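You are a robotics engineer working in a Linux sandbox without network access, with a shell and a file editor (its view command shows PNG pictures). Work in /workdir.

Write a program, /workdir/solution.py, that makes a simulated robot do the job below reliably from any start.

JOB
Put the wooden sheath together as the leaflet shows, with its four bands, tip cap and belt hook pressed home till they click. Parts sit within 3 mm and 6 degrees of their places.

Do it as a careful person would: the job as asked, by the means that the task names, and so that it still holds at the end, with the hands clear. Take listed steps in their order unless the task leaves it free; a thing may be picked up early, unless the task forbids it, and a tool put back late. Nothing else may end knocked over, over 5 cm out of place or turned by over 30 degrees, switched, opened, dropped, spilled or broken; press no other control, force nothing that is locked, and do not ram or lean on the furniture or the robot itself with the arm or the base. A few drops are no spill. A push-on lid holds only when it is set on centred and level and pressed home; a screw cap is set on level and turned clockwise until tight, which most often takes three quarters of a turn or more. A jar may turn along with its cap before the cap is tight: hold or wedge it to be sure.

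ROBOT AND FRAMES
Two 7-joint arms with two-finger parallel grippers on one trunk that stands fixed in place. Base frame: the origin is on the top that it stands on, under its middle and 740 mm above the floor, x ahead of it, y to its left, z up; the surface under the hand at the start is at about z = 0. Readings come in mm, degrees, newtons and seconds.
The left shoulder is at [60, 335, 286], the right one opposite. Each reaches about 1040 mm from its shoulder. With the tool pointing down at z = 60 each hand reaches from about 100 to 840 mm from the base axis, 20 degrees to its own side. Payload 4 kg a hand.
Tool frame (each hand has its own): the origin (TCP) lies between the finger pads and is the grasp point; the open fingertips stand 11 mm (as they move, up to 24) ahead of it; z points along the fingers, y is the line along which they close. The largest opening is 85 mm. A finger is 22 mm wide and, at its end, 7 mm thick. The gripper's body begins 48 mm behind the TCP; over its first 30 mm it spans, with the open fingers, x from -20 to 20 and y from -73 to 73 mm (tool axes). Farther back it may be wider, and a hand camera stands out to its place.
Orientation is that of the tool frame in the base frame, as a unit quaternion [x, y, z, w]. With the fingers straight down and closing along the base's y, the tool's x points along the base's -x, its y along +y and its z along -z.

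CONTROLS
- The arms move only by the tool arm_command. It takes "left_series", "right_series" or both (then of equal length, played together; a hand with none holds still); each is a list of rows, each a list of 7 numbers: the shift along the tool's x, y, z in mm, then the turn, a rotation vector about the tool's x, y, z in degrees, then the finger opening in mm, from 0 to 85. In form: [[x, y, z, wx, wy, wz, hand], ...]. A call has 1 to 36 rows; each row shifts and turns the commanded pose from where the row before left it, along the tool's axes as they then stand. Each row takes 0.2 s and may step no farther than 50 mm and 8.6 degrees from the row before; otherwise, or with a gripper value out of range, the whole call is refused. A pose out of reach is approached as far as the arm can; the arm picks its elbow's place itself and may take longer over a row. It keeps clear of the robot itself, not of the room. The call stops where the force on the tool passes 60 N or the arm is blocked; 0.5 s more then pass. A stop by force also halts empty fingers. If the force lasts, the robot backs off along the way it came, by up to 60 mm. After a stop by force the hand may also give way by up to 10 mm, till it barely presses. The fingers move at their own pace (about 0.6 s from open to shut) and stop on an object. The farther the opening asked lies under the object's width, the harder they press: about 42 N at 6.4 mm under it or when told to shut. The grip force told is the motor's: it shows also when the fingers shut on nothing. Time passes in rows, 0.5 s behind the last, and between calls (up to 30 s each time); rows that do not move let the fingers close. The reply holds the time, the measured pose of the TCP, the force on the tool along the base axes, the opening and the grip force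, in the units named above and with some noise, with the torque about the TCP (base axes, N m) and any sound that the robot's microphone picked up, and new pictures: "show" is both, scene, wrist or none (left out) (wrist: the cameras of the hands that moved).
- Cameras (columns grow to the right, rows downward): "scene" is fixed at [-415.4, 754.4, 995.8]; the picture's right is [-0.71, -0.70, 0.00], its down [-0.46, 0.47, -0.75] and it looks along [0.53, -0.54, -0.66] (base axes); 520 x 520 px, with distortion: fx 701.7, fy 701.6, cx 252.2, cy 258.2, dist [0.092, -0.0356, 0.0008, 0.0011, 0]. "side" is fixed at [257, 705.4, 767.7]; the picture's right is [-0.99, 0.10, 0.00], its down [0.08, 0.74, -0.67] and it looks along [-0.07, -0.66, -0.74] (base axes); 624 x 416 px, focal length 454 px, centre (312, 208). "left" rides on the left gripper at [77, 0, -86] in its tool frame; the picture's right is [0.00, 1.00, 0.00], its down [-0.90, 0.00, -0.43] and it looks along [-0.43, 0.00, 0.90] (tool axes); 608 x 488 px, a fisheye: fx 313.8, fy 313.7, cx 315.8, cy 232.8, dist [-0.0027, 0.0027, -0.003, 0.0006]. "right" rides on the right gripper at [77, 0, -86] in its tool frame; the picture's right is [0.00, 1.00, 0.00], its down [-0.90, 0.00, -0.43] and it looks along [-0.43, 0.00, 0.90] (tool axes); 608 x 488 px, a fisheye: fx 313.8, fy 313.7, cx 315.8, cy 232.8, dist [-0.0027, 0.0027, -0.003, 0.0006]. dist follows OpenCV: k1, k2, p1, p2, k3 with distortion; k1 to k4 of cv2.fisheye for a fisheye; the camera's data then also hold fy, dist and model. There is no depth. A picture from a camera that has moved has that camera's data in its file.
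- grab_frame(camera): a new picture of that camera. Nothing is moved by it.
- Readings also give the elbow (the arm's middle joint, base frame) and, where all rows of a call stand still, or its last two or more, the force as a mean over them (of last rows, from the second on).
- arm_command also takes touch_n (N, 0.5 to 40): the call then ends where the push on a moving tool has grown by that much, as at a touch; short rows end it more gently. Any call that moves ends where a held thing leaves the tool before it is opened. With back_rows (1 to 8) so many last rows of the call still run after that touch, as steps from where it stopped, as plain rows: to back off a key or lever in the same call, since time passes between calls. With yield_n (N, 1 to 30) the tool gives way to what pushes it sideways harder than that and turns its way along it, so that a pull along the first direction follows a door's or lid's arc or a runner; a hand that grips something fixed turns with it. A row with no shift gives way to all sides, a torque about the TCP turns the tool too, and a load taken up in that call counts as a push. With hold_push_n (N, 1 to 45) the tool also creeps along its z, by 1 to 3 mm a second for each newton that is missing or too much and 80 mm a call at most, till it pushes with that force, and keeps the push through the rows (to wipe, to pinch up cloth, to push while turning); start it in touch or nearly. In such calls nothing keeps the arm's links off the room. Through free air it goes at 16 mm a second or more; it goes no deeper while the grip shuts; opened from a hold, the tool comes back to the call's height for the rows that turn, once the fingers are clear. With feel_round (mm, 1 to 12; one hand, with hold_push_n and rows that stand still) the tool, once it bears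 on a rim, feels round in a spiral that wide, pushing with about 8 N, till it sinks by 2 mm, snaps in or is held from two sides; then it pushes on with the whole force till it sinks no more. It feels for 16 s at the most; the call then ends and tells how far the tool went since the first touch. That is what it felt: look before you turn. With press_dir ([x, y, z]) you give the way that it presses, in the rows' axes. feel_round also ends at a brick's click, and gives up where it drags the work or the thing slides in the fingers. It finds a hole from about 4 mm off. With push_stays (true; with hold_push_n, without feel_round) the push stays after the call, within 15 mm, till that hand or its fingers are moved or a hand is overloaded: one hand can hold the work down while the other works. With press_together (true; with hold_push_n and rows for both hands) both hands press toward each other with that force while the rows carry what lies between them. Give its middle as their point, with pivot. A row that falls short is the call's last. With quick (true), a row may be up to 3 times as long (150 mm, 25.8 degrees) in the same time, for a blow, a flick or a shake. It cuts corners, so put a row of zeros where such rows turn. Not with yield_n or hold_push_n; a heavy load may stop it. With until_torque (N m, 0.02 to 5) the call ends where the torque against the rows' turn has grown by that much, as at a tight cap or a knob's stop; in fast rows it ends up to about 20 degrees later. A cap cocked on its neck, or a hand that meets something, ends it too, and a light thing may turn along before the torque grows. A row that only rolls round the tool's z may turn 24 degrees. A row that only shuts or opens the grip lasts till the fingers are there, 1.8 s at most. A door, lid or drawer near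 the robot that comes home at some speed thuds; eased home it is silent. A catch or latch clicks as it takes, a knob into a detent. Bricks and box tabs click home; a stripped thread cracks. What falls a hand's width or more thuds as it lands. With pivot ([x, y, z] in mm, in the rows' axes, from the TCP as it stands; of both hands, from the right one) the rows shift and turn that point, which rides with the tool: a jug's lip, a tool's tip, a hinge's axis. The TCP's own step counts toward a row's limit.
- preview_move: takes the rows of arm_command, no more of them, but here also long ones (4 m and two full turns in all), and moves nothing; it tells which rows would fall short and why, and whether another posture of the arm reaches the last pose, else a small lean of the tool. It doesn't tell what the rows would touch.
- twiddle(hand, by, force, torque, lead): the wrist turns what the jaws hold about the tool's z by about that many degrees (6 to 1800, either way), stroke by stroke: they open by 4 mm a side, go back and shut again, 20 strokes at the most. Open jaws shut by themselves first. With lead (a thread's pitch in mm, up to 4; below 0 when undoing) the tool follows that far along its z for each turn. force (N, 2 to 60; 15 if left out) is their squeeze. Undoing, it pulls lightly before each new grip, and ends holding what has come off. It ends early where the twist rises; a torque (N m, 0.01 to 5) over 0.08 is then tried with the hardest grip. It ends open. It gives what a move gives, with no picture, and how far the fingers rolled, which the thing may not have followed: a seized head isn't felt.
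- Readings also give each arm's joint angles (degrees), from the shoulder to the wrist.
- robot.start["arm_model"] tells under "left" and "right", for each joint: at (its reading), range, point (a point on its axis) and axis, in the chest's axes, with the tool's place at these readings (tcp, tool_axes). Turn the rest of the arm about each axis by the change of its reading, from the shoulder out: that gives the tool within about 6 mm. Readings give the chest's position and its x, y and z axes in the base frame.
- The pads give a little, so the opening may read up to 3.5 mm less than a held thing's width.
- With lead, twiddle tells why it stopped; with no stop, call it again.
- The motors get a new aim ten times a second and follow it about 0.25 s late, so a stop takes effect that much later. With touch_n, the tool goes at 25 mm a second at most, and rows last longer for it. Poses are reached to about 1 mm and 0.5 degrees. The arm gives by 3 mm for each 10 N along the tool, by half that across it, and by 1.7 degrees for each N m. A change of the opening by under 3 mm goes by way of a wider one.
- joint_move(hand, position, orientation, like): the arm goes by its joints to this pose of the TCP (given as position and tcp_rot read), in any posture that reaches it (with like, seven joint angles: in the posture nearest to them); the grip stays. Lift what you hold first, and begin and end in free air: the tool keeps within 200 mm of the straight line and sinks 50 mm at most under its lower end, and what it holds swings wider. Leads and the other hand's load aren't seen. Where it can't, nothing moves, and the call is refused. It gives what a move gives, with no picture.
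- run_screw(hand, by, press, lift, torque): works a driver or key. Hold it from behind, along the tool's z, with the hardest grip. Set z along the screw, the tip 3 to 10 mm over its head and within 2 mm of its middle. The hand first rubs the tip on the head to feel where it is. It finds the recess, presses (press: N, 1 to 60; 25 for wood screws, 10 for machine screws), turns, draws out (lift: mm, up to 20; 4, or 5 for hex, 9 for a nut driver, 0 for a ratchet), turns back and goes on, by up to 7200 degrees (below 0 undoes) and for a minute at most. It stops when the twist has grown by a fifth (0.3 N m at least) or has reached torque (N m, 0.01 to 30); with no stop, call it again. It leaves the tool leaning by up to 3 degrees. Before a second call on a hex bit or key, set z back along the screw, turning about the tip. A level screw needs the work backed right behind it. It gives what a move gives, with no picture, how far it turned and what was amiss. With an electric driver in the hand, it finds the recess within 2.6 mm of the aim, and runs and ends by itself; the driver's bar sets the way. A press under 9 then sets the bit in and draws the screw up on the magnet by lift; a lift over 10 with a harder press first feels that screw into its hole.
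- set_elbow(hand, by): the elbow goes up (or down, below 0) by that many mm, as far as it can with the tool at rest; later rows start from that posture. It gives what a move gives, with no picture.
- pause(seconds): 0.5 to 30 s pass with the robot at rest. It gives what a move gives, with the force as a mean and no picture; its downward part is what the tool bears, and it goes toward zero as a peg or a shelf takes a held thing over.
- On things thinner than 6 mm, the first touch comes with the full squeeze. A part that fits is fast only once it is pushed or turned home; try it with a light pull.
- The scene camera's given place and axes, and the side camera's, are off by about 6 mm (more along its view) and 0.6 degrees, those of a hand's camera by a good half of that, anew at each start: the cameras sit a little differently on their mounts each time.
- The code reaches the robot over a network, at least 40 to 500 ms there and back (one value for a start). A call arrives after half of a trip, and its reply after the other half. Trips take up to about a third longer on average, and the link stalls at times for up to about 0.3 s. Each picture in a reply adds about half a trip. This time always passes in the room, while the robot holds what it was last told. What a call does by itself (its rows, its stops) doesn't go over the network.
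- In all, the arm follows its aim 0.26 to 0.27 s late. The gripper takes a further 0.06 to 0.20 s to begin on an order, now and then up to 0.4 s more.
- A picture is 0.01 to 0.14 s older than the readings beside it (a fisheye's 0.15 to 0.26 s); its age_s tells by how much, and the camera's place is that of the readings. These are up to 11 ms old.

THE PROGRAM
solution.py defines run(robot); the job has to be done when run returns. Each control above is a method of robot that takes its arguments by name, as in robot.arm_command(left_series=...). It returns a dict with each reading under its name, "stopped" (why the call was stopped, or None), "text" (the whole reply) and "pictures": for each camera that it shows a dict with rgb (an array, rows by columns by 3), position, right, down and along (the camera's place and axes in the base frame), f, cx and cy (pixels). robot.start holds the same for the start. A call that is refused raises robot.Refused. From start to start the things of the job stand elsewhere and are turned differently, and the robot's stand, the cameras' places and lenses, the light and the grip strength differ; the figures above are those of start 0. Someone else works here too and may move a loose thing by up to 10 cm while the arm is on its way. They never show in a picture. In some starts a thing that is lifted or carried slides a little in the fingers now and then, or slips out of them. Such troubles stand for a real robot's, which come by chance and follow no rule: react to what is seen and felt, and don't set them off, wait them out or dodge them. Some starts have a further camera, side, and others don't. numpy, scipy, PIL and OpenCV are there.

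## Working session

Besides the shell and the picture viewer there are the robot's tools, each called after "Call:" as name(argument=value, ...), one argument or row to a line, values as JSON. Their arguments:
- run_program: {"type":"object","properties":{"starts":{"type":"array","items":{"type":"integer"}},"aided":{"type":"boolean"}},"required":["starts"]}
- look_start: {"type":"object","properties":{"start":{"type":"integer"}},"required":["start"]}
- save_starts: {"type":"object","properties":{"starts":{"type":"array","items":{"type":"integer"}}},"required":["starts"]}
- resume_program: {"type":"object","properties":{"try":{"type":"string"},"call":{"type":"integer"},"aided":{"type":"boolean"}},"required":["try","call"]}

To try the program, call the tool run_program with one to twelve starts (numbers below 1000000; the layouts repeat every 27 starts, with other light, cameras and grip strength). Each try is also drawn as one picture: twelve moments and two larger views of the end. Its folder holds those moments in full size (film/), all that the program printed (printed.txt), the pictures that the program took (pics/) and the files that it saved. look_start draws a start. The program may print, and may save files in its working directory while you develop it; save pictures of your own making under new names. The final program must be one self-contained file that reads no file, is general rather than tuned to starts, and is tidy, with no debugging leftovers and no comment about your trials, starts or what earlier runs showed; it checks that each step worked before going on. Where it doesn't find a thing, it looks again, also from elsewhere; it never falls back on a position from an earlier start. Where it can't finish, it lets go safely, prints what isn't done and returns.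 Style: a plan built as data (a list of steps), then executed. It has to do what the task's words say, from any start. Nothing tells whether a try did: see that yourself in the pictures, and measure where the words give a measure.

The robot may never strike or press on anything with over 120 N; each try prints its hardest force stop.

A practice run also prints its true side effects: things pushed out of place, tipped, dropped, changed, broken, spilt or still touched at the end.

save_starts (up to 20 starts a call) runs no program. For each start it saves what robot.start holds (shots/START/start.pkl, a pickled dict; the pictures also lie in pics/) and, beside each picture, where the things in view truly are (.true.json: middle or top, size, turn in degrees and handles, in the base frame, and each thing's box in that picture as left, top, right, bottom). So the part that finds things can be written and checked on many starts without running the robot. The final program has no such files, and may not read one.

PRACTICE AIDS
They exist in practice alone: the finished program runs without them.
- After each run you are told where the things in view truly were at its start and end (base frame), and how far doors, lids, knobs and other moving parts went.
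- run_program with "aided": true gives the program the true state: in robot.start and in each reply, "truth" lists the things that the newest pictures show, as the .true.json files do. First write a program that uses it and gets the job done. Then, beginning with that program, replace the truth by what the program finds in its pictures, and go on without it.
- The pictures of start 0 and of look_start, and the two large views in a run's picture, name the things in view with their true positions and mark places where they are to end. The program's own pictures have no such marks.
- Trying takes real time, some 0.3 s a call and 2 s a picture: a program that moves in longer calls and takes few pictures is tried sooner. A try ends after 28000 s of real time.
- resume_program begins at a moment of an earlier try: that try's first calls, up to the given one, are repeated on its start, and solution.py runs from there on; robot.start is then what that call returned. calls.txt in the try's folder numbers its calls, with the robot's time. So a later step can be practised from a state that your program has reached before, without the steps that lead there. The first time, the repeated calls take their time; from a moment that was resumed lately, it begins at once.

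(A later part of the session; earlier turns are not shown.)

View /workdir/pics/a.png

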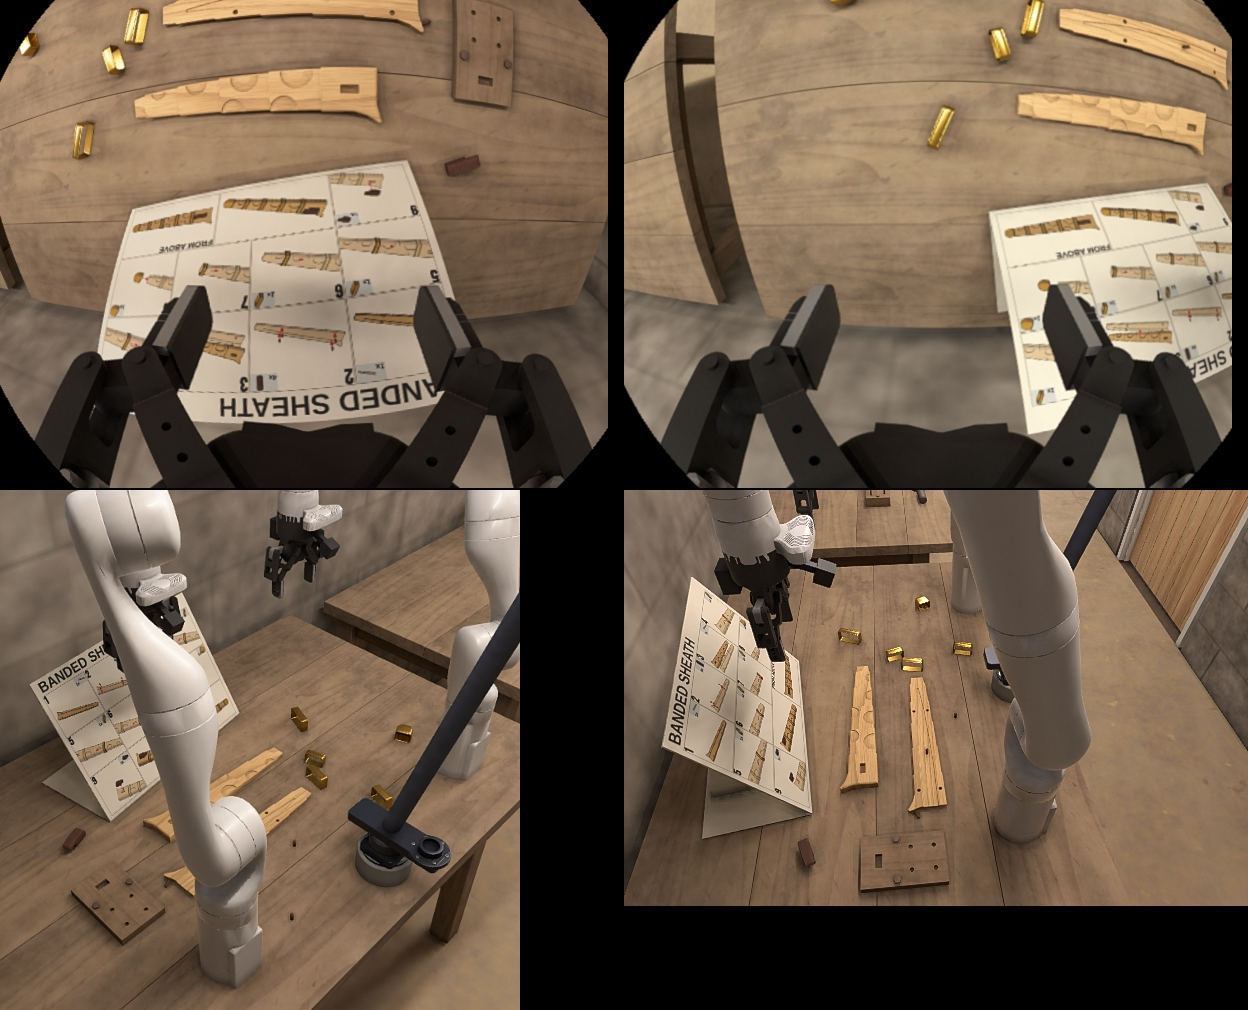

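View /workdir/pics/b.png

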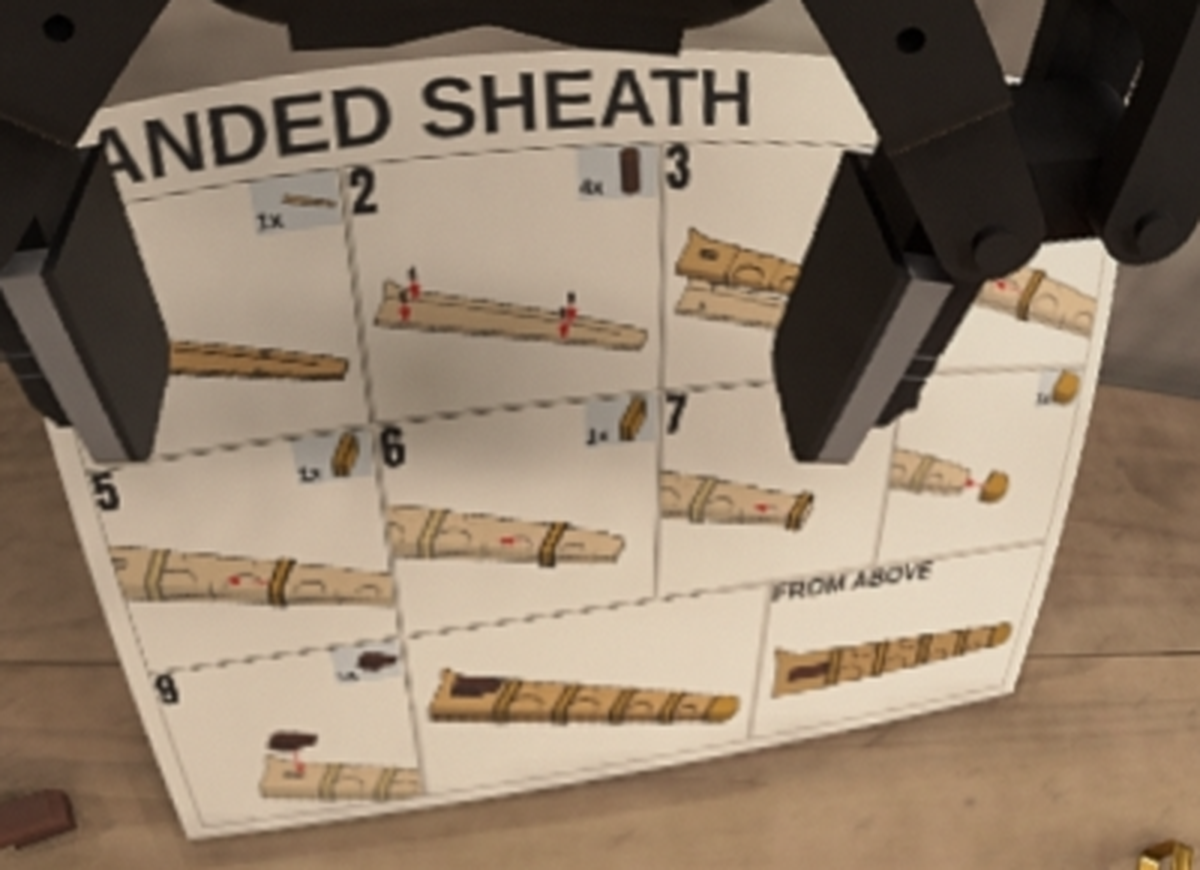

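```bash
cd /workdir; cat > mont.py <<'E'
import sys
from PIL import Image
def m(s,out):
    im=Image.new('RGB',(1248,1010))
    im.paste(Image.open(f'shots/{s}/pics/000_left.png'),(0,0))
    im.paste(Image.open(f'shots/{s}/pics/000_right.png'),(624,0))
    im.paste(Image.open(f'shots/{s}/pics/000_scene.png'),(0,490))
    try: im.paste(Image.open(f'shots/{s}/pics/000_side.png'),(624,490))
    except: pass
    im.save(out)
m(sys.argv[1],sys.argv[2])
E
python3 mont.py 1 pics/a.png; python3 mont.py 8 pics/b.png
python3 -c "
import pickle
for s in range(27):
    d=pickle.load(open(f'shots/{s}/start.pkl','rb'))
    print(s,d['left_position'],d['right_position'],d['left_tcp_rot'],[ (c,p['position'].round().tolist(),round(p['f'])) for c,p in d['pictures'].items() if c in('scene','side')], d['pictures']['left']['f'], d['pictures']['left']['rgb'].shape,d['chest position'] if 'chest position' in d else '', d['arm_model']['left']['point'][1])
"
```

```text
0 [430.4, 161.9, 328.2] [414.8, -198.3, 338.0] [0.0, 1.0, 0.0, 0.0] [('scene', [-415.0, 754.0, 996.0], 702), ('side', [257.0, 705.0, 768.0], 454)] 313.8 (488, 608, 3) [-0.1, 0.1, 285.8] [59.6, 335.4, 0.0]
1 [455.8, 295.7, 281.5] [424.3, -177.8, 322.2] [0.0, 1.0, 0.0, 0.001] [('scene', [1225.0, 312.0, 640.0], 489), ('side', [-248.0, 180.0, 642.0], 472)] 313.8 (488, 608, 3) [-0.2, -0.0, 285.6] [56.5, 334.1, 0.0]
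2 [407.7, 212.6, 302.9] [502.5, -206.6, 273.2] [-0.001, 1.0, 0.0, 0.001] [('scene', [-281.0, -366.0, 886.0], 474), ('side', [-277.0, 525.0, 886.0], 522)] 313.8 (488, 608, 3) [0.1, 0.1, 285.7] [57.0, 334.5, 0.0]
3 [497.3, 313.9, 246.8] [504.4, -203.3, 283.1] [-0.001, 1.0, 0.0, 0.001] [('scene', [376.0, -647.0, 776.0], 615), ('side', [-65.0, 150.0, 1009.0], 397)] 313.8 (488, 608, 3) [0.0, -0.1, 285.8] [56.8, 334.3, 0.0]
4 [449.6, 96.5, 245.4] [457.4, -366.7, 282.7] [0.0, 1.0, 0.0, 0.0] [('scene', [-353.0, -1270.0, 1189.0], 702), ('side', [-402.0, 523.0, 682.0], 528)] 313.8 (488, 608, 3) [0.0, 0.1, 285.8] [61.1, 335.3, 0.0]
5 [437.7, 140.4, 304.8] [488.8, -237.6, 270.2] [0.0, 1.0, 0.0, 0.0] [('scene', [544.0, 634.0, 621.0], 668), ('side', [-326.0, -1127.0, 1278.0], 572)] 313.8 (488, 608, 3) [0.0, 0.2, 285.8] [60.8, 335.3, 0.0]
6 [404.9, 218.1, 292.1] [449.5, -96.4, 310.9] [0.0, 1.0, 0.0, 0.0] [('scene', [914.0, 683.0, 638.0], 538), ('side', [-193.0, 272.0, 637.0], 459)] 313.8 (488, 608, 3) [0.2, -0.1, 285.7] [56.7, 334.3, 0.0]
7 [452.0, -83.9, 264.6] [350.5, -520.7, 339.9] [0.0, 1.0, 0.0, 0.0] [('scene', [-99.0, -12.0, 798.0], 257), ('side', [147.0, -906.0, 629.0], 452)] 313.8 (488, 608, 3) [-0.2, -0.0, 285.8] [64.2, 333.4, 0.0]
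8 [366.6, 84.8, 334.4] [473.7, -266.8, 341.5] [0.0, 1.0, 0.0, 0.0] [('scene', [1046.0, -436.0, 768.0], 499), ('side', [1695.0, -244.0, 1254.0], 572)] 313.8 (488, 608, 3) [0.0, 0.1, 285.9] [62.3, 334.9, 0.0]
9 [458.6, 291.6, 248.5] [444.9, -116.7, 288.3] [0.0, 1.0, 0.0, 0.0] [('scene', [1105.0, 599.0, 667.0], 607), ('side', [1082.0, -183.0, 808.0], 418)] 313.8 (488, 608, 3) [-0.1, 0.1, 285.7] [56.4, 334.0, 0.0]
10 [489.9, 317.3, 237.7] [442.4, -125.6, 247.0] [-0.001, 1.0, 0.0, 0.001] [('scene', [-49.0, 414.0, 889.0], 453), ('side', [407.0, -1018.0, 856.0], 572)] 313.8 (488, 608, 3) [-0.0, -0.1, 285.9] [56.6, 334.2, 0.0]
11 [433.9, 152.1, 293.7] [488.0, -239.7, 304.0] [0.0, 1.0, 0.0, 0.0] [('scene', [-162.0, -386.0, 720.0], 641), ('side', [982.0, -576.0, 652.0], 572)] 313.8 (488, 608, 3) [-0.1, 0.1, 285.9] [59.7, 335.4, 0.0]
12 [462.1, 286.1, 334.4] [432.0, -158.0, 272.8] [0.0, 1.0, 0.0, 0.001] [('scene', [1173.0, 196.0, 624.0], 497), ('side', [14.0, 407.0, 764.0], 500)] 313.8 (488, 608, 3) [0.0, -0.0, 285.8] [56.7, 334.2, 0.0]
13 [505.7, 199.5, 267.4] [423.5, -179.2, 341.3] [0.0, 1.0, 0.0, 0.0] [('scene', [-103.0, 368.0, 811.0], 518), ('side', [429.0, -667.0, 727.0], 443)] 313.8 (488, 608, 3) [-0.0, 0.0, 286.0] [58.6, 335.2, 0.0]
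14 [480.3, 254.1, 334.0] [434.8, -149.7, 303.5] [0.0, 1.0, 0.001, 0.0] [('scene', [1122.0, 538.0, 718.0], 544), ('side', [-50.0, 429.0, 766.0], 485)] 313.8 (488, 608, 3) [0.1, -0.0, 285.8] [57.6, 334.8, 0.0]
15 [369.0, 73.3, 321.9] [557.6, -413.5, 253.8] [0.0, 1.0, 0.0, 0.0] [('scene', [423.0, -709.0, 837.0], 585), ('side', [-362.0, -2101.0, 693.0], 572)] 313.8 (488, 608, 3) [0.0, 0.1, 285.8] [62.3, 334.9, 0.0]
16 [467.6, 277.1, 255.1] [365.2, -89.6, 332.9] [0.0, 1.0, 0.0, 0.0] [('scene', [-192.0, 290.0, 611.0], 550), ('side', [1239.0, 455.0, 611.0], 507)] 313.8 (488, 608, 3) [0.1, -0.0, 285.8] [63.7, 326.1, 0.0]
17 [376.1, -1.0, 274.8] [398.5, -484.1, 300.0] [0.0, 1.0, 0.0, 0.0] [('scene', [179.0, -1182.0, 880.0], 702), ('side', [-565.0, -868.0, 880.0], 572)] 313.8 (488, 608, 3) [0.0, 0.2, 285.7] [63.9, 333.7, 0.0]
18 [540.2, -59.1, 297.7] [406.6, -633.0, 315.0] [0.0, 1.0, 0.0, 0.0] [('scene', [-19.0, 328.0, 842.0], 481), ('side', [230.0, -963.0, 714.0], 554)] 313.8 (488, 608, 3) [0.1, -0.1, 285.8] [63.0, 334.4, 0.0]
19 [448.3, 102.1, 242.8] [514.0, -293.6, 274.8] [0.0, 1.0, 0.0, 0.0] [('scene', [-310.0, 531.0, 712.0], 626), ('side', [-324.0, -1312.0, 1135.0], 572)] 313.8 (488, 608, 3) [0.0, -0.0, 285.9] [61.1, 335.3, 0.0]
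20 [519.8, 158.7, 242.0] [494.7, -224.5, 269.1] [0.0, 1.0, 0.0, 0.0] [('scene', [1108.0, -299.0, 754.0], 465), ('side', [1674.0, -421.0, 1231.0], 572)] 313.8 (488, 608, 3) [-0.1, -0.2, 285.9] [59.6, 335.4, 0.0]
21 [433.2, 154.2, 286.7] [476.8, -261.2, 342.4] [0.0, 1.0, 0.0, 0.0] [('scene', [-250.0, 411.0, 796.0], 490), ('side', [519.0, -675.0, 640.0], 456)] 313.8 (488, 608, 3) [-0.0, -0.0, 285.9] [59.8, 335.4, 0.0]
22 [437.8, 140.9, 298.7] [481.8, -251.5, 305.3] [0.0, 1.0, 0.0, 0.0] [('scene', [-133.0, 460.0, 862.0], 529), ('side', [-61.0, -492.0, 862.0], 572)] 313.8 (488, 608, 3) [-0.1, -0.0, 285.6] [60.7, 335.3, 0.0]
23 [495.9, 222.2, 319.0] [444.3, -118.1, 296.4] [0.0, 1.0, 0.0, 0.0] [('scene', [466.0, 686.0, 730.0], 537), ('side', [-219.0, -386.0, 730.0], 512)] 313.8 (488, 608, 3) [0.0, 0.2, 285.9] [58.2, 335.1, 0.0]
24 [454.7, 67.5, 237.7] [459.8, -413.5, 273.8] [0.0, 1.0, 0.0, 0.0] [('scene', [-315.0, -818.0, 989.0], 655), ('side', [-22.0, 102.0, 1041.0], 572)] 313.8 (488, 608, 3) [-0.0, 0.1, 286.0] [61.8, 335.1, 0.0]
25 [375.8, -18.2, 254.0] [460.7, -491.1, 247.2] [0.0, 1.0, 0.0, 0.0] [('scene', [-438.0, -1127.0, 1357.0], 702), ('side', [-761.0, -1671.0, 1357.0], 572)] 313.8 (488, 608, 3) [-0.1, -0.1, 285.8] [63.8, 333.8, 0.0]
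26 [400.0, 226.5, 328.9] [432.1, -157.7, 293.6] [0.0, 1.0, 0.0, 0.0] [('scene', [-163.0, 245.0, 606.0], 542), ('side', [1245.0, 257.0, 606.0], 539)] 313.8 (488, 608, 3) [-0.0, -0.1, 285.8] [57.3, 334.6, 0.0]
```

View /workdir/pics/a.png

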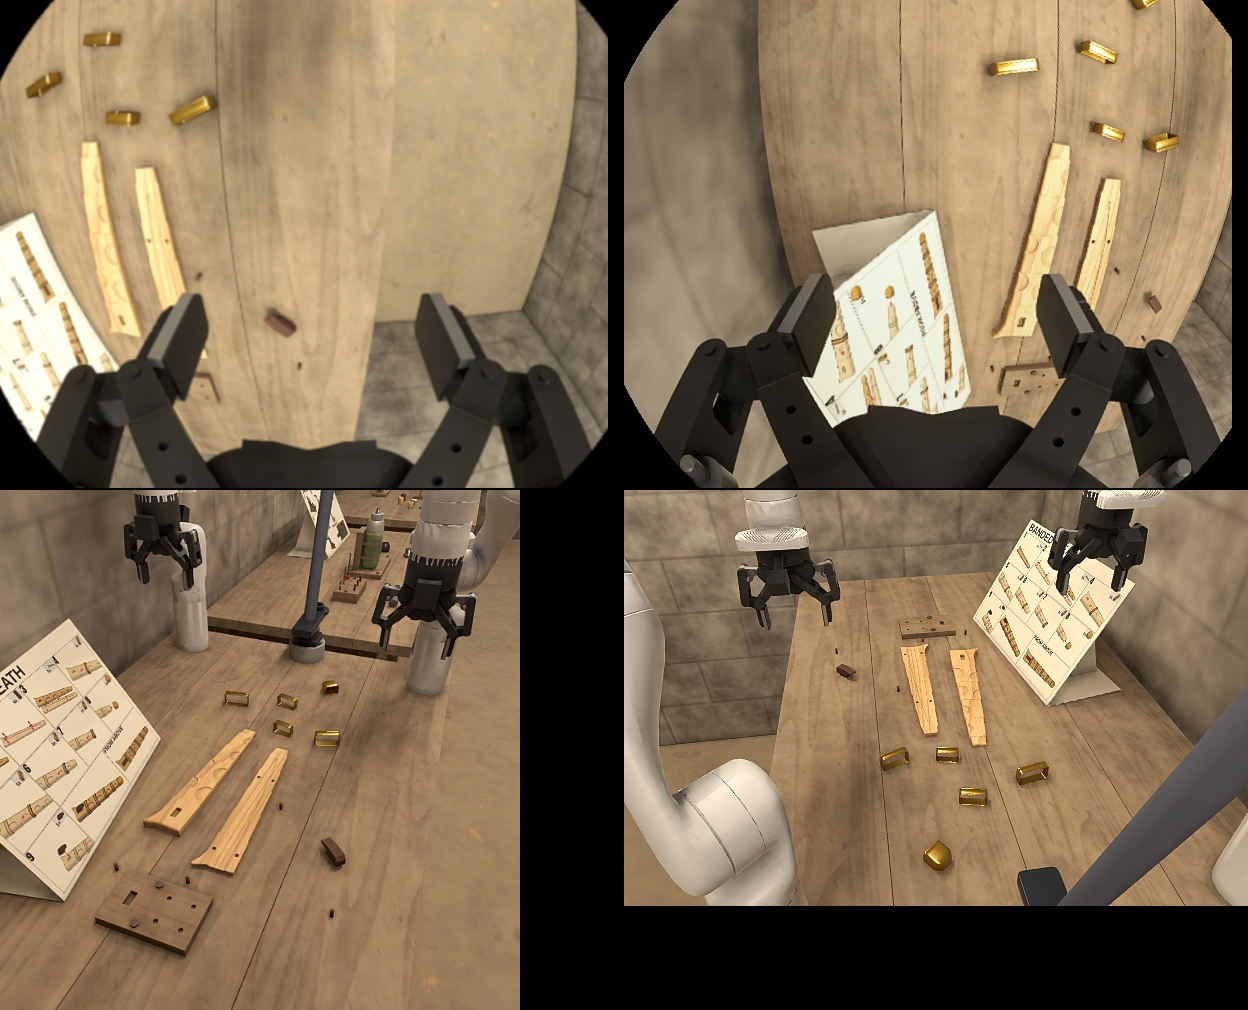

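View /workdir/pics/b.png

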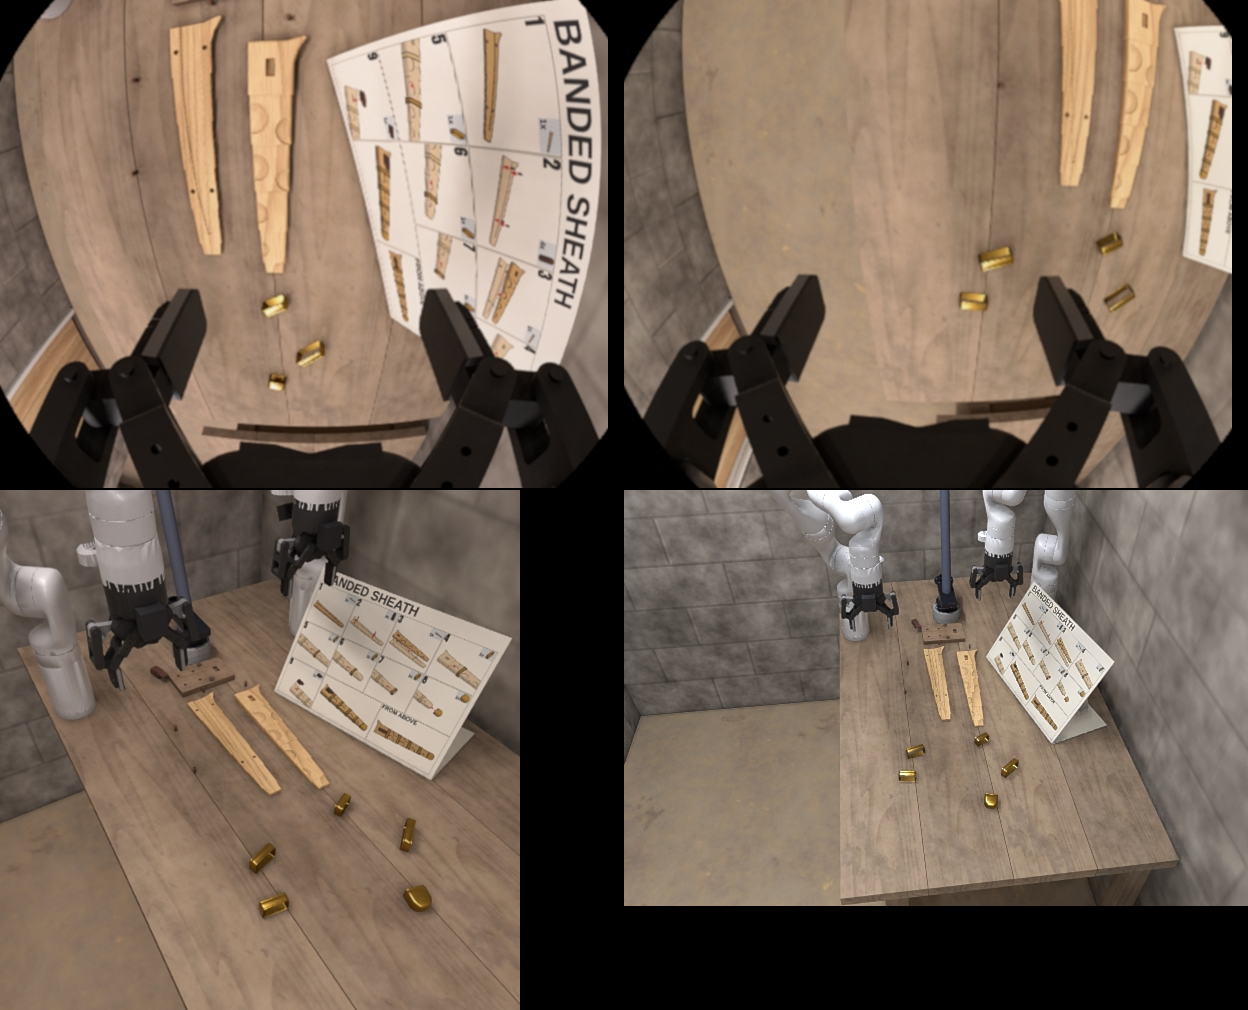

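Call:
look_start(
  start=14,
)

```text
time: 0.0
left_position: [480.3, 254.1, 334.0]
left_tcp_rot: [0.0, 1.0, 0.001, 0.0]
left_force: [0.1, -0.1, 0.3]
left_ft_torque: [0.02, 0.01, 0.03]
left_gripper_width: 85.1
left_grasp_force: 0.0
left_joint angles: [-26.9, 25.4, -57.8, 81.1, 21.4, 85.1, 149.8]
left_elbow: [211.6, 417.3, 666.8]
right_position: [434.8, -149.7, 303.5]
right_tcp_rot: [0.0, 1.0, 0.0, 0.0]
right_force: [-0.5, -0.4, -0.2]
right_ft_torque: [0.02, -0.01, -0.01]
right_gripper_width: 85.0
right_grasp_force: 0.1
right_joint angles: [-3.7, 20.0, -41.0, 88.0, 13.3, 76.9, 141.4]
right_elbow: [197.9, -348.6, 681.3]
chest position: [0.1, -0.0, 285.8]
chest axes: [[1.0, 0.0, 0.0], [0.0, 1.0, 0.0], [0.0, 0.0, 1.0]]
pictures: runs/003_start14/pics/000_scene.png, runs/003_start14/pics/000_right.png, runs/003_start14/pics/000_left.png, runs/003_start14/pics/000_side.png
```

```bash
cd /workdir; ls runs runs/*; python3 -c "
from PIL import Image
im=Image.new('RGB',(1248,1010))
p='runs/003_start14/pics/000_'
im.paste(Image.open(p+'left.png'),(0,0))
im.paste(Image.open(p+'right.png'),(624,0))
im.paste(Image.open(p+'scene.png'),(0,490))
im.paste(Image.open(p+'side.png'),(624,490))
im.save('pics/a.png')"
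```

```text
runs:
003_start14

runs/003_start14:
pics
```

View /workdir/pics/a.png

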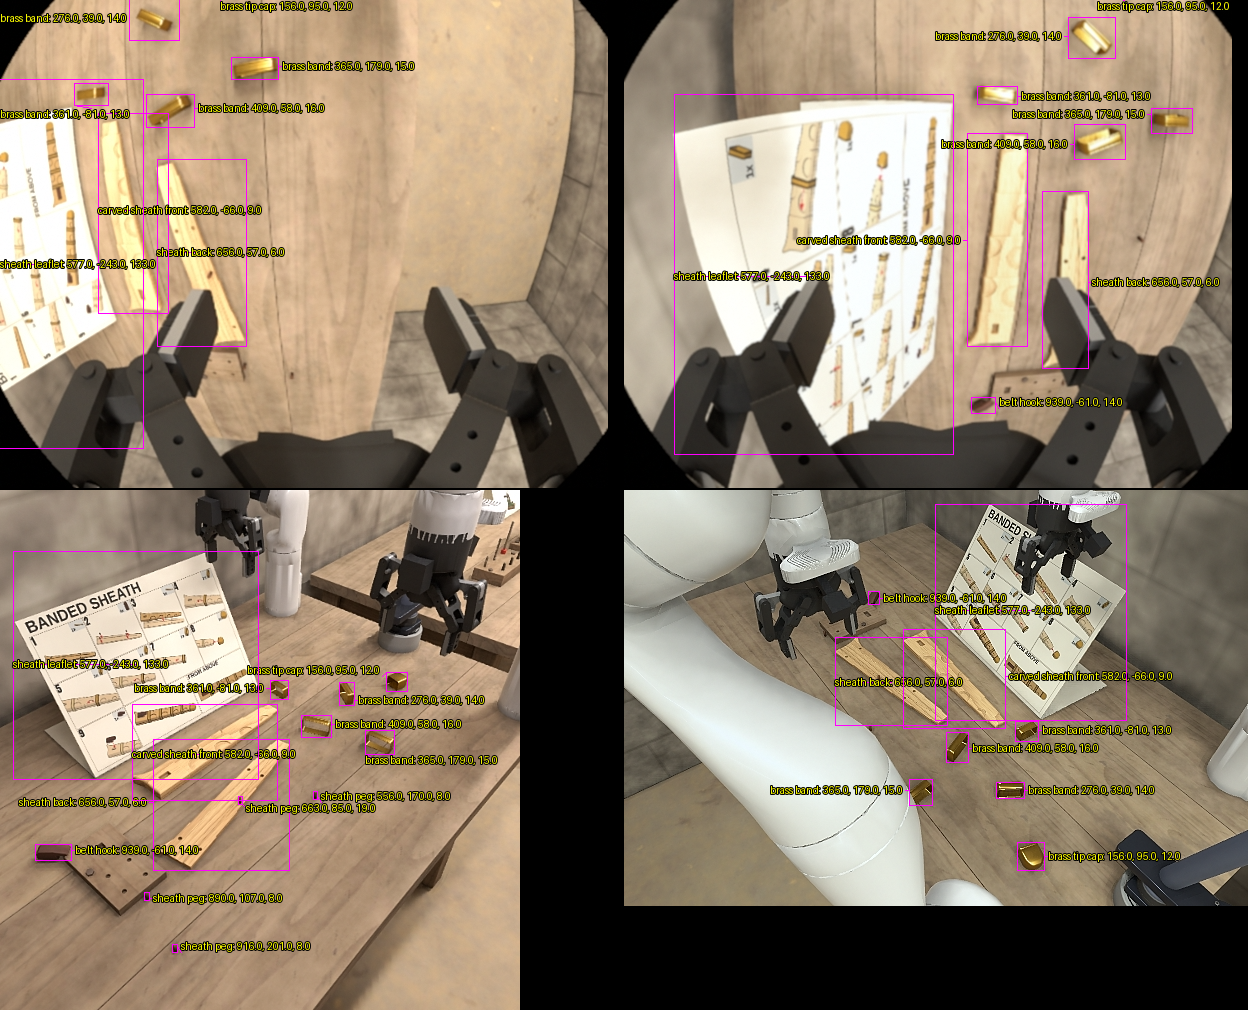

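```bash
mkdir -p /workdir/dev; cd /workdir; cat > dev/base0.py <<'E'
import numpy as np, pickle, os, sys, time
from scipy.spatial.transform import Rotation as Rot
def unit(v):
    v=np.asarray(v,float); return v/np.linalg.norm(v)
def pose(p,R):
    T=np.eye(4); T[:3,:3]=R; T[:3,3]=p; return T
def rz(a): return Rot.from_euler('z',a,degrees=True).as_matrix()
def ry(a): return Rot.from_euler('y',a,degrees=True).as_matrix()
def rx(a): return Rot.from_euler('x',a,degrees=True).as_matrix()
DOWN=np.diag([-1.,1,-1])
def down(yaw=0,lean=0):
    return rz(yaw)@ry(-lean)@DOWN
LOG=[]
class Bot:
    def __init__(s,robot):
        s.r=robot; s.last=robot.start; s.grip={'left':85.,'right':85.}
        s.cmd={h:s.meas(h) for h in('left','right')}
    def meas(s,h):
        return pose(s.last[h+'_position'],Rot.from_quat(s.last[h+'_tcp_rot']).as_matrix())
    def rows(s,A,B,g,step=40,turn=8):
        d=B[:3,3]-A[:3,3]; w=Rot.from_matrix(A[:3,:3].T@B[:3,:3]).as_rotvec(degrees=True)
        n=int(max(1,np.ceil(np.linalg.norm(d)/step),np.ceil(np.linalg.norm(w)/turn)))
        out=[]
        for i in range(n):
            R=A[:3,:3]@Rot.from_rotvec(w*i/n,degrees=True).as_matrix()
            out.append([*map(float,R.T@d/n),*map(float,w/n),float(g)])
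        return out
    def go(s,h,T,g=None,step=40,turn=8,still=1,frm=None,**kw):
        if g is not None: s.grip[h]=g
        rows=s.rows(s.meas(h) if frm is None else frm,T,s.grip[h],step,turn)+[[0,0,0,0,0,0,s.grip[h]]]*still
        for i in range(0,len(rows),36):
            s.last=s.r.arm_command(**{h+'_series':rows[i:i+36]},**kw)
            if s.last['stopped']: print('STOP',s.last['stopped']); break
        M=s.meas(h)
        print(h,'err',(M[:3,3]-T[:3,3]).round(2),Rot.from_matrix(T[:3,:3].T@M[:3,:3]).as_rotvec(degrees=True).round(2),'F',s.last[h+'_force'],'w',s.last[h+'_gripper_width'],'t',s.last['time'])
        return s.last
    def snap(s,h,tag=''):
        r=s.r.grab_frame(camera=h)
        LOG.append(dict(tag=tag,hand=h,T=s.meas(h) if h in('left','right') else None,pic=r['pictures'][h],truth=r.get('truth'),keys=list(r.keys())))
        return r
def save():
    pickle.dump(LOG,open('log.pkl','wb'))
def things(robot,name):
    t=robot.start['truth']
    if isinstance(t,dict): t=t.get('things',t)
    return [x for x in t if x['name']==name]
E
cat > dev/e1.py <<'E'
def lookat(p,yaw,lean,dist):
    R=down(yaw,lean); a=R@np.array([-.432,0,.902]); c=np.array(p,float)-a*dist
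    return pose(c-R@np.array([77,0,-86.]),R)
def run(robot):
    print(os.getcwd(), os.listdir('.'), os.path.exists('/workdir/dev/base0.py'))
    print(robot.start['truth'])
    print([x for x in dir(robot) if not x.startswith('_')])
    b=Bot(robot)
    try:
        b.go('right',pose([350,-350,300],down(0)))
        # leaflet
        b.go('left',pose([330,140,260],down(0,20)))
        b.go('left',pose([340,130,190],down(9,25)))
        r=b.snap('left','leaflet'); print(r['text'],r.keys())
        b.go('left',pose([400,200,180],down(9,25))); b.snap('left','leaflet')
        b.go('left',pose([420,0,180],down(9,25))); b.snap('left','leaflet')
        b.go('left',pose([330,130,200],down(0,0)))
        for p in [(250,250,11),(226,129,11),(200,10,11),(353,-40,18),(353,75,18),(353,200,18)]:
            b.go('left',lookat(p,0,-20,190)); b.snap('left','wood')
        b.go('left',pose([330,300,200],down(0,0)))
        for yaw,lean in[(0,-20),(22,20),(-68,20),(100,20)]:
            b.go('left',lookat((436,366,14),yaw,lean,190)); b.snap('left','hook')
        b.go('left',pose([330,300,200],down(0,0)))
        b.go('left',lookat((290,400,14),0,-20,190)); b.snap('left','plate')
        b.go('left',pose([330,350,250],down(0,0)))
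        for yaw,lean in[(0,-20),(-20,20),(70,20)]:
            b.go('right',lookat((380,-199,16),yaw,lean,185)); b.snap('right','band')
        b.go('right',pose([330,-330,200],down(0,0)))
        for yaw,lean in[(0,-20),(-79,20),(101,20)]:
            b.go('right',lookat((188,-330,12),yaw,lean,185)); b.snap('right','cap')
    finally: save()
E
cat dev/base0.py dev/e1.py > solution.py
```

```text
(no output)
```

Call:
run_program(
  starts=[0],
  aided=true,
)

```text
start 0: the program ran to its end; ended at 62 s after 47 calls; force stops 0; side effects: none; picture: runs/004_start0/film.png
truly, at the start (base frame, mm): sheath back middle [226.0, 129.0, 6.0], turned -103.0 degrees; carved sheath front middle [353.0, 75.0, 9.0], turned -89.0 degrees; sheath peg middle [38.0, 203.0, 8.0], turned -44.0 degrees; sheath peg middle [145.0, 79.0, 8.0], turned -145.0 degrees; sheath peg middle [244.0, 305.0, 3.0], turned -151.0 degrees; sheath peg middle [215.0, 176.0, 19.0], turned 76.0 degrees; brass band middle [380.0, -199.0, 16.0], turned 70.0 degrees; brass band middle [229.0, -82.0, 15.0], turned -101.0 degrees; brass band middle [100.0, -129.0, 14.0], turned -100.0 degrees; brass band middle [269.0, -124.0, 13.0], turned -116.0 degrees; brass tip cap middle [188.0, -330.0, 12.0], turned 101.0 degrees; belt hook middle [436.0, 366.0, 14.0], turned 112.0 degrees; sheath leaflet middle [564.0, 93.0, 133.0], turned -81.0 degrees
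truly, at the end (base frame, mm): sheath back middle [226.0, 129.0, 6.0], turned -103.0 degrees; carved sheath front middle [353.0, 75.0, 9.0], turned -89.0 degrees; sheath peg middle [38.0, 203.0, 8.0], turned -44.0 degrees; sheath peg middle [145.0, 79.0, 8.0], turned -145.0 degrees; sheath peg middle [244.0, 305.0, 3.0], turned -151.0 degrees; sheath peg middle [215.0, 176.0, 19.0], turned 76.0 degrees; brass band middle [380.0, -199.0, 16.0], turned 70.0 degrees; brass band middle [229.0, -82.0, 15.0], turned -101.0 degrees; brass band middle [100.0, -129.0, 14.0], turned -100.0 degrees; brass band middle [269.0, -124.0, 13.0], turned -116.0 degrees; brass tip cap middle [188.0, -330.0, 12.0], turned 101.0 degrees; belt hook middle [436.0, 366.0, 14.0], turned 112.0 degrees; sheath leaflet middle [564.0, 93.0, 133.0], turned -81.0 degrees
e': [51.0, 18.0, 27.0], 'yaw': 112.0, 'tilt': 0, 'foot_top_z': [0.0, 27.0]}, {'name': 'sheath leaflet', 'centre': [564.0, 93.0, 133.0], 'size': [420.0, 193.0, 265.0], 'yaw': -81.0, 'tilt': 0, 'foot_top_z': [0.0, 265.0]}]
['Refused', 'start']
right err [-0.4 -0.9  0.3] [-0.11 -0.11 -0.11] F [0.0, -0.3, 0.0] w 85.2 t 1.9
left err [-0.7 -0.1  0.2] [ 0.23 -0.04 -0.04] F [0.6, 0.1, -0.1] w 85.2 t 3.5
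left err [ 0.   0.4 -0.8] [-0.23 -0.05  0.  ] F [0.3, -0.5, -0.5] w 85.2 t 5.2
taken dict_keys(['stopped', 'text', 'taken', 'truth', 'pictures'])
left err [ 0.5 -0.4  0.5] [-0.13  0.07 -0.02] F [-0.3, 0.1, 1.0] w 85.2 t 6.8
left err [ 0.  -1.2  0.4] [-0.23 -0.05  0.  ] F [1.0, 0.2, 0.8] w 85.2 t 9.1
left err [ 0.7  0.6 -0.3] [ 0.46 -0.11  0.34] F [-0.3, -0.4, 0.1] w 85.2 t 11.1
left err [-1.63  0.    0.23] [-0.09 -0.08 -0.13] F [0.5, 0.5, 0.6] w 85.2 t 12.9
left err [-0.43  0.3  -0.37] [0.   0.17 0.  ] F [0.4, 0.0, -0.4] w 85.2 t 14.7
left err [ 0.87  0.6  -0.77] [0.   0.17 0.  ] F [-0.2, -0.1, -0.3] w 85.2 t 16.5
left err [0.27 0.5  1.03] [0.   0.17 0.  ] F [-0.4, -0.5, 0.2] w 85.2 t 18.5
left err [-0.43 -0.2   0.13] [ 0.23 -0.3   0.04] F [0.0, 0.2, -0.5] w 85.2 t 20.1
left err [-0.63  1.4   1.13] [-0.11  0.04 -0.02] F [-0.2, -0.4, 0.2] w 85.2 t 21.9
left err [ 0.8 -1.   0. ] [-0.11  0.    0.23] F [0.0, 0.0, 0.3] w 85.2 t 23.8
left err [ 0.07  0.1  -0.07] [ 0.17  0.17 -0.32] F [0.0, 0.4, -0.3] w 85.2 t 25.7
left err [ 0.2   0.43 -0.79] [-0.07  0.03  0.24] F [0.1, 0.0, -0.1] w 85.2 t 28.6
left err [-0.17 -0.1  -0.09] [-0.44  0.01 -0.03] F [-0.4, 0.1, -0.2] w 85.2 t 32.0
left err [-1.7   0.66  0.11] [-0.13  0.11  0.05] F [-0.2, 0.1, -0.3] w 85.2 t 37.7
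left err [1.4 0.2 0.6] [ 0.   -0.23  0.34] F [-0.6, 0.2, 1.6] w 85.2 t 41.3
left err [-2.23 -0.3  -0.77] [ 0.38  0.04 -0.17] F [0.1, 0.0, -0.2] w 85.2 t 43.0
left err [ 1.9 -0.6 -0.5] [0.   0.   0.23] F [0.3, 0.2, 0.6] w 85.2 t 45.1
right err [ 0.18  1.3  -1.29] [0.09 0.15 0.13] F [0.2, 0.0, -0.2] w 85.2 t 47.4
right err [-0.03  0.    1.11] [-0.3  -0.18 -0.07] F [-0.3, -0.6, -0.5] w 85.2 t 50.0
right err [ 0.4  -0.23 -0.29] [-0.01 -0.25  0.01] F [0.4, 0.1, -0.2] w 85.2 t 53.4
right err [-0.5  0.4  0.5] [ 0.11  0.   -0.11] F [-0.2, -0.3, -1.0] w 85.2 t 56.8
right err [-0.82 -0.5   0.91] [0.21 0.15 0.15] F [-0.4, -0.8, 0.4] w 85.2 t 58.6
right err [ 25.7  -25.24   2.01] [ 2.000e-02  2.779e+01 -6.640e+01] F [0.6, 0.1, 0.4] w 85.2 t 60.5
right err [14.7  33.94  2.11] [  8.28  25.05 111.46] F [0.4, 0.3, 0.0] w 85.2 t 62.0
```

```bash
cd /workdir/runs/004_start0; ls . pics film | head -70; head -c 600 printed.txt; echo; tail -8 calls.txt | cut -c1-400
```

```text
.:
calls.txt
film
film.png
log.pkl
pics
printed.txt
solution.py

film:
00_0s.png
01_5s.png
02_11s.png
03_17s.png
04_22s.png
05_29s.png
06_38s.png
07_43s.png
08_50s.png
09_57s.png
10_62s.png
11_62s.png

pics:
000_left.json
000_left.png
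000_right.json
000_right.png
000_scene.json
000_scene.png
000_side.json
000_side.png
005_left.json
005_left.png
007_left.json
007_left.png
009_left.json
009_left.png
013_left.json
013_left.png
015_left.json
015_left.png
018_left.json
018_left.png
020_left.json
020_left.png
022_left.json
022_left.png
025_left.json
025_left.png
028_left.json
028_left.png
031_left.json
031_left.png
033_left.json
033_left.png
036_left.json
036_left.png
040_left.json
040_left.png
043_right.json
043_right.png
046_right.json
046_right.png
048_right.json
048_right.png
052_right.json
052_right.png
054_right.json
054_right.png
/workdir/runs/004_start0 ['.link', 'solution.py', 'printed.txt', 'pics'] True
[{'name': 'sheath back', 'centre': [226.0, 129.0, 6.0], 'size': [11.0, 73.0, 342.0], 'yaw': -103.0, 'tilt': 90, 'foot_top_z': [0.0, 11.0]}, {'name': 'carved sheath front', 'centre': [353.0, 75.0, 9.0], 'size': [342.0, 73.0, 18.0], 'yaw': -89.0, 'tilt': 0, 'foot_top_z': [0.0, 19.0]}, {'name': 'sheath peg', 'centre': [38.0, 203.0, 8.0], 'size': [6.0, 6.0, 16.0], 'yaw': -44.0, 'tilt': 0, 'foot_top_z': [0.0, 16.0]}, {'name': 'sheath peg', 'centre': [145.0, 79.0, 8.0], 'size': [6.0, 6.0, 16.0], 'yaw': -145.0, 'tilt': 0, '
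40 53.5 s grab_frame
41 56.8 s arm_command
42 58.6 s arm_command
43 58.7 s grab_frame
44 60.5 s arm_command
45 60.5 s grab_frame
46 62.0 s arm_command
47 62.1 s grab_frame
```

```bash
cd /workdir; cat > dev/sheet.py <<'E'
import sys,glob
from PIL import Image, ImageDraw
def sheet(files,out,cols=3,crop=None,scale=1,rot=0):
    ims=[]
    for f in files:
        im=Image.open(f).convert('RGB') if isinstance(f,str) else Image.fromarray(f)
        if crop: im=im.crop(crop)
        if rot: im=im.rotate(rot)
        if scale!=1: im=im.resize((int(im.width*scale),int(im.height*scale)),Image.BICUBIC)
        if isinstance(f,str): ImageDraw.Draw(im).text((2,2),f.split('/')[-1],fill=(255,255,0))
        ims.append(im)
    w=max(i.width for i in ims);h=max(i.height for i in ims)
    S=Image.new('RGB',(w*cols,h*((len(ims)+cols-1)//cols)))
    for k,i in enumerate(ims): S.paste(i,(w*(k%cols),h*(k//cols)))
    S.save(out)
E
python3 -c "
import sys,glob; sys.path.insert(0,'dev')
from sheet import *
f=sorted(glob.glob('runs/004_start0/pics/*.png')); f=[x for x in f if '000_' not in x]; print(len(f))
sheet(f[0:3],'pics/a.png',2,(0,0,608,400),1.3,180)
sheet(f[3:9],'pics/b.png',2,(0,60,608,340),1.3)
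"
```

```text
20
```

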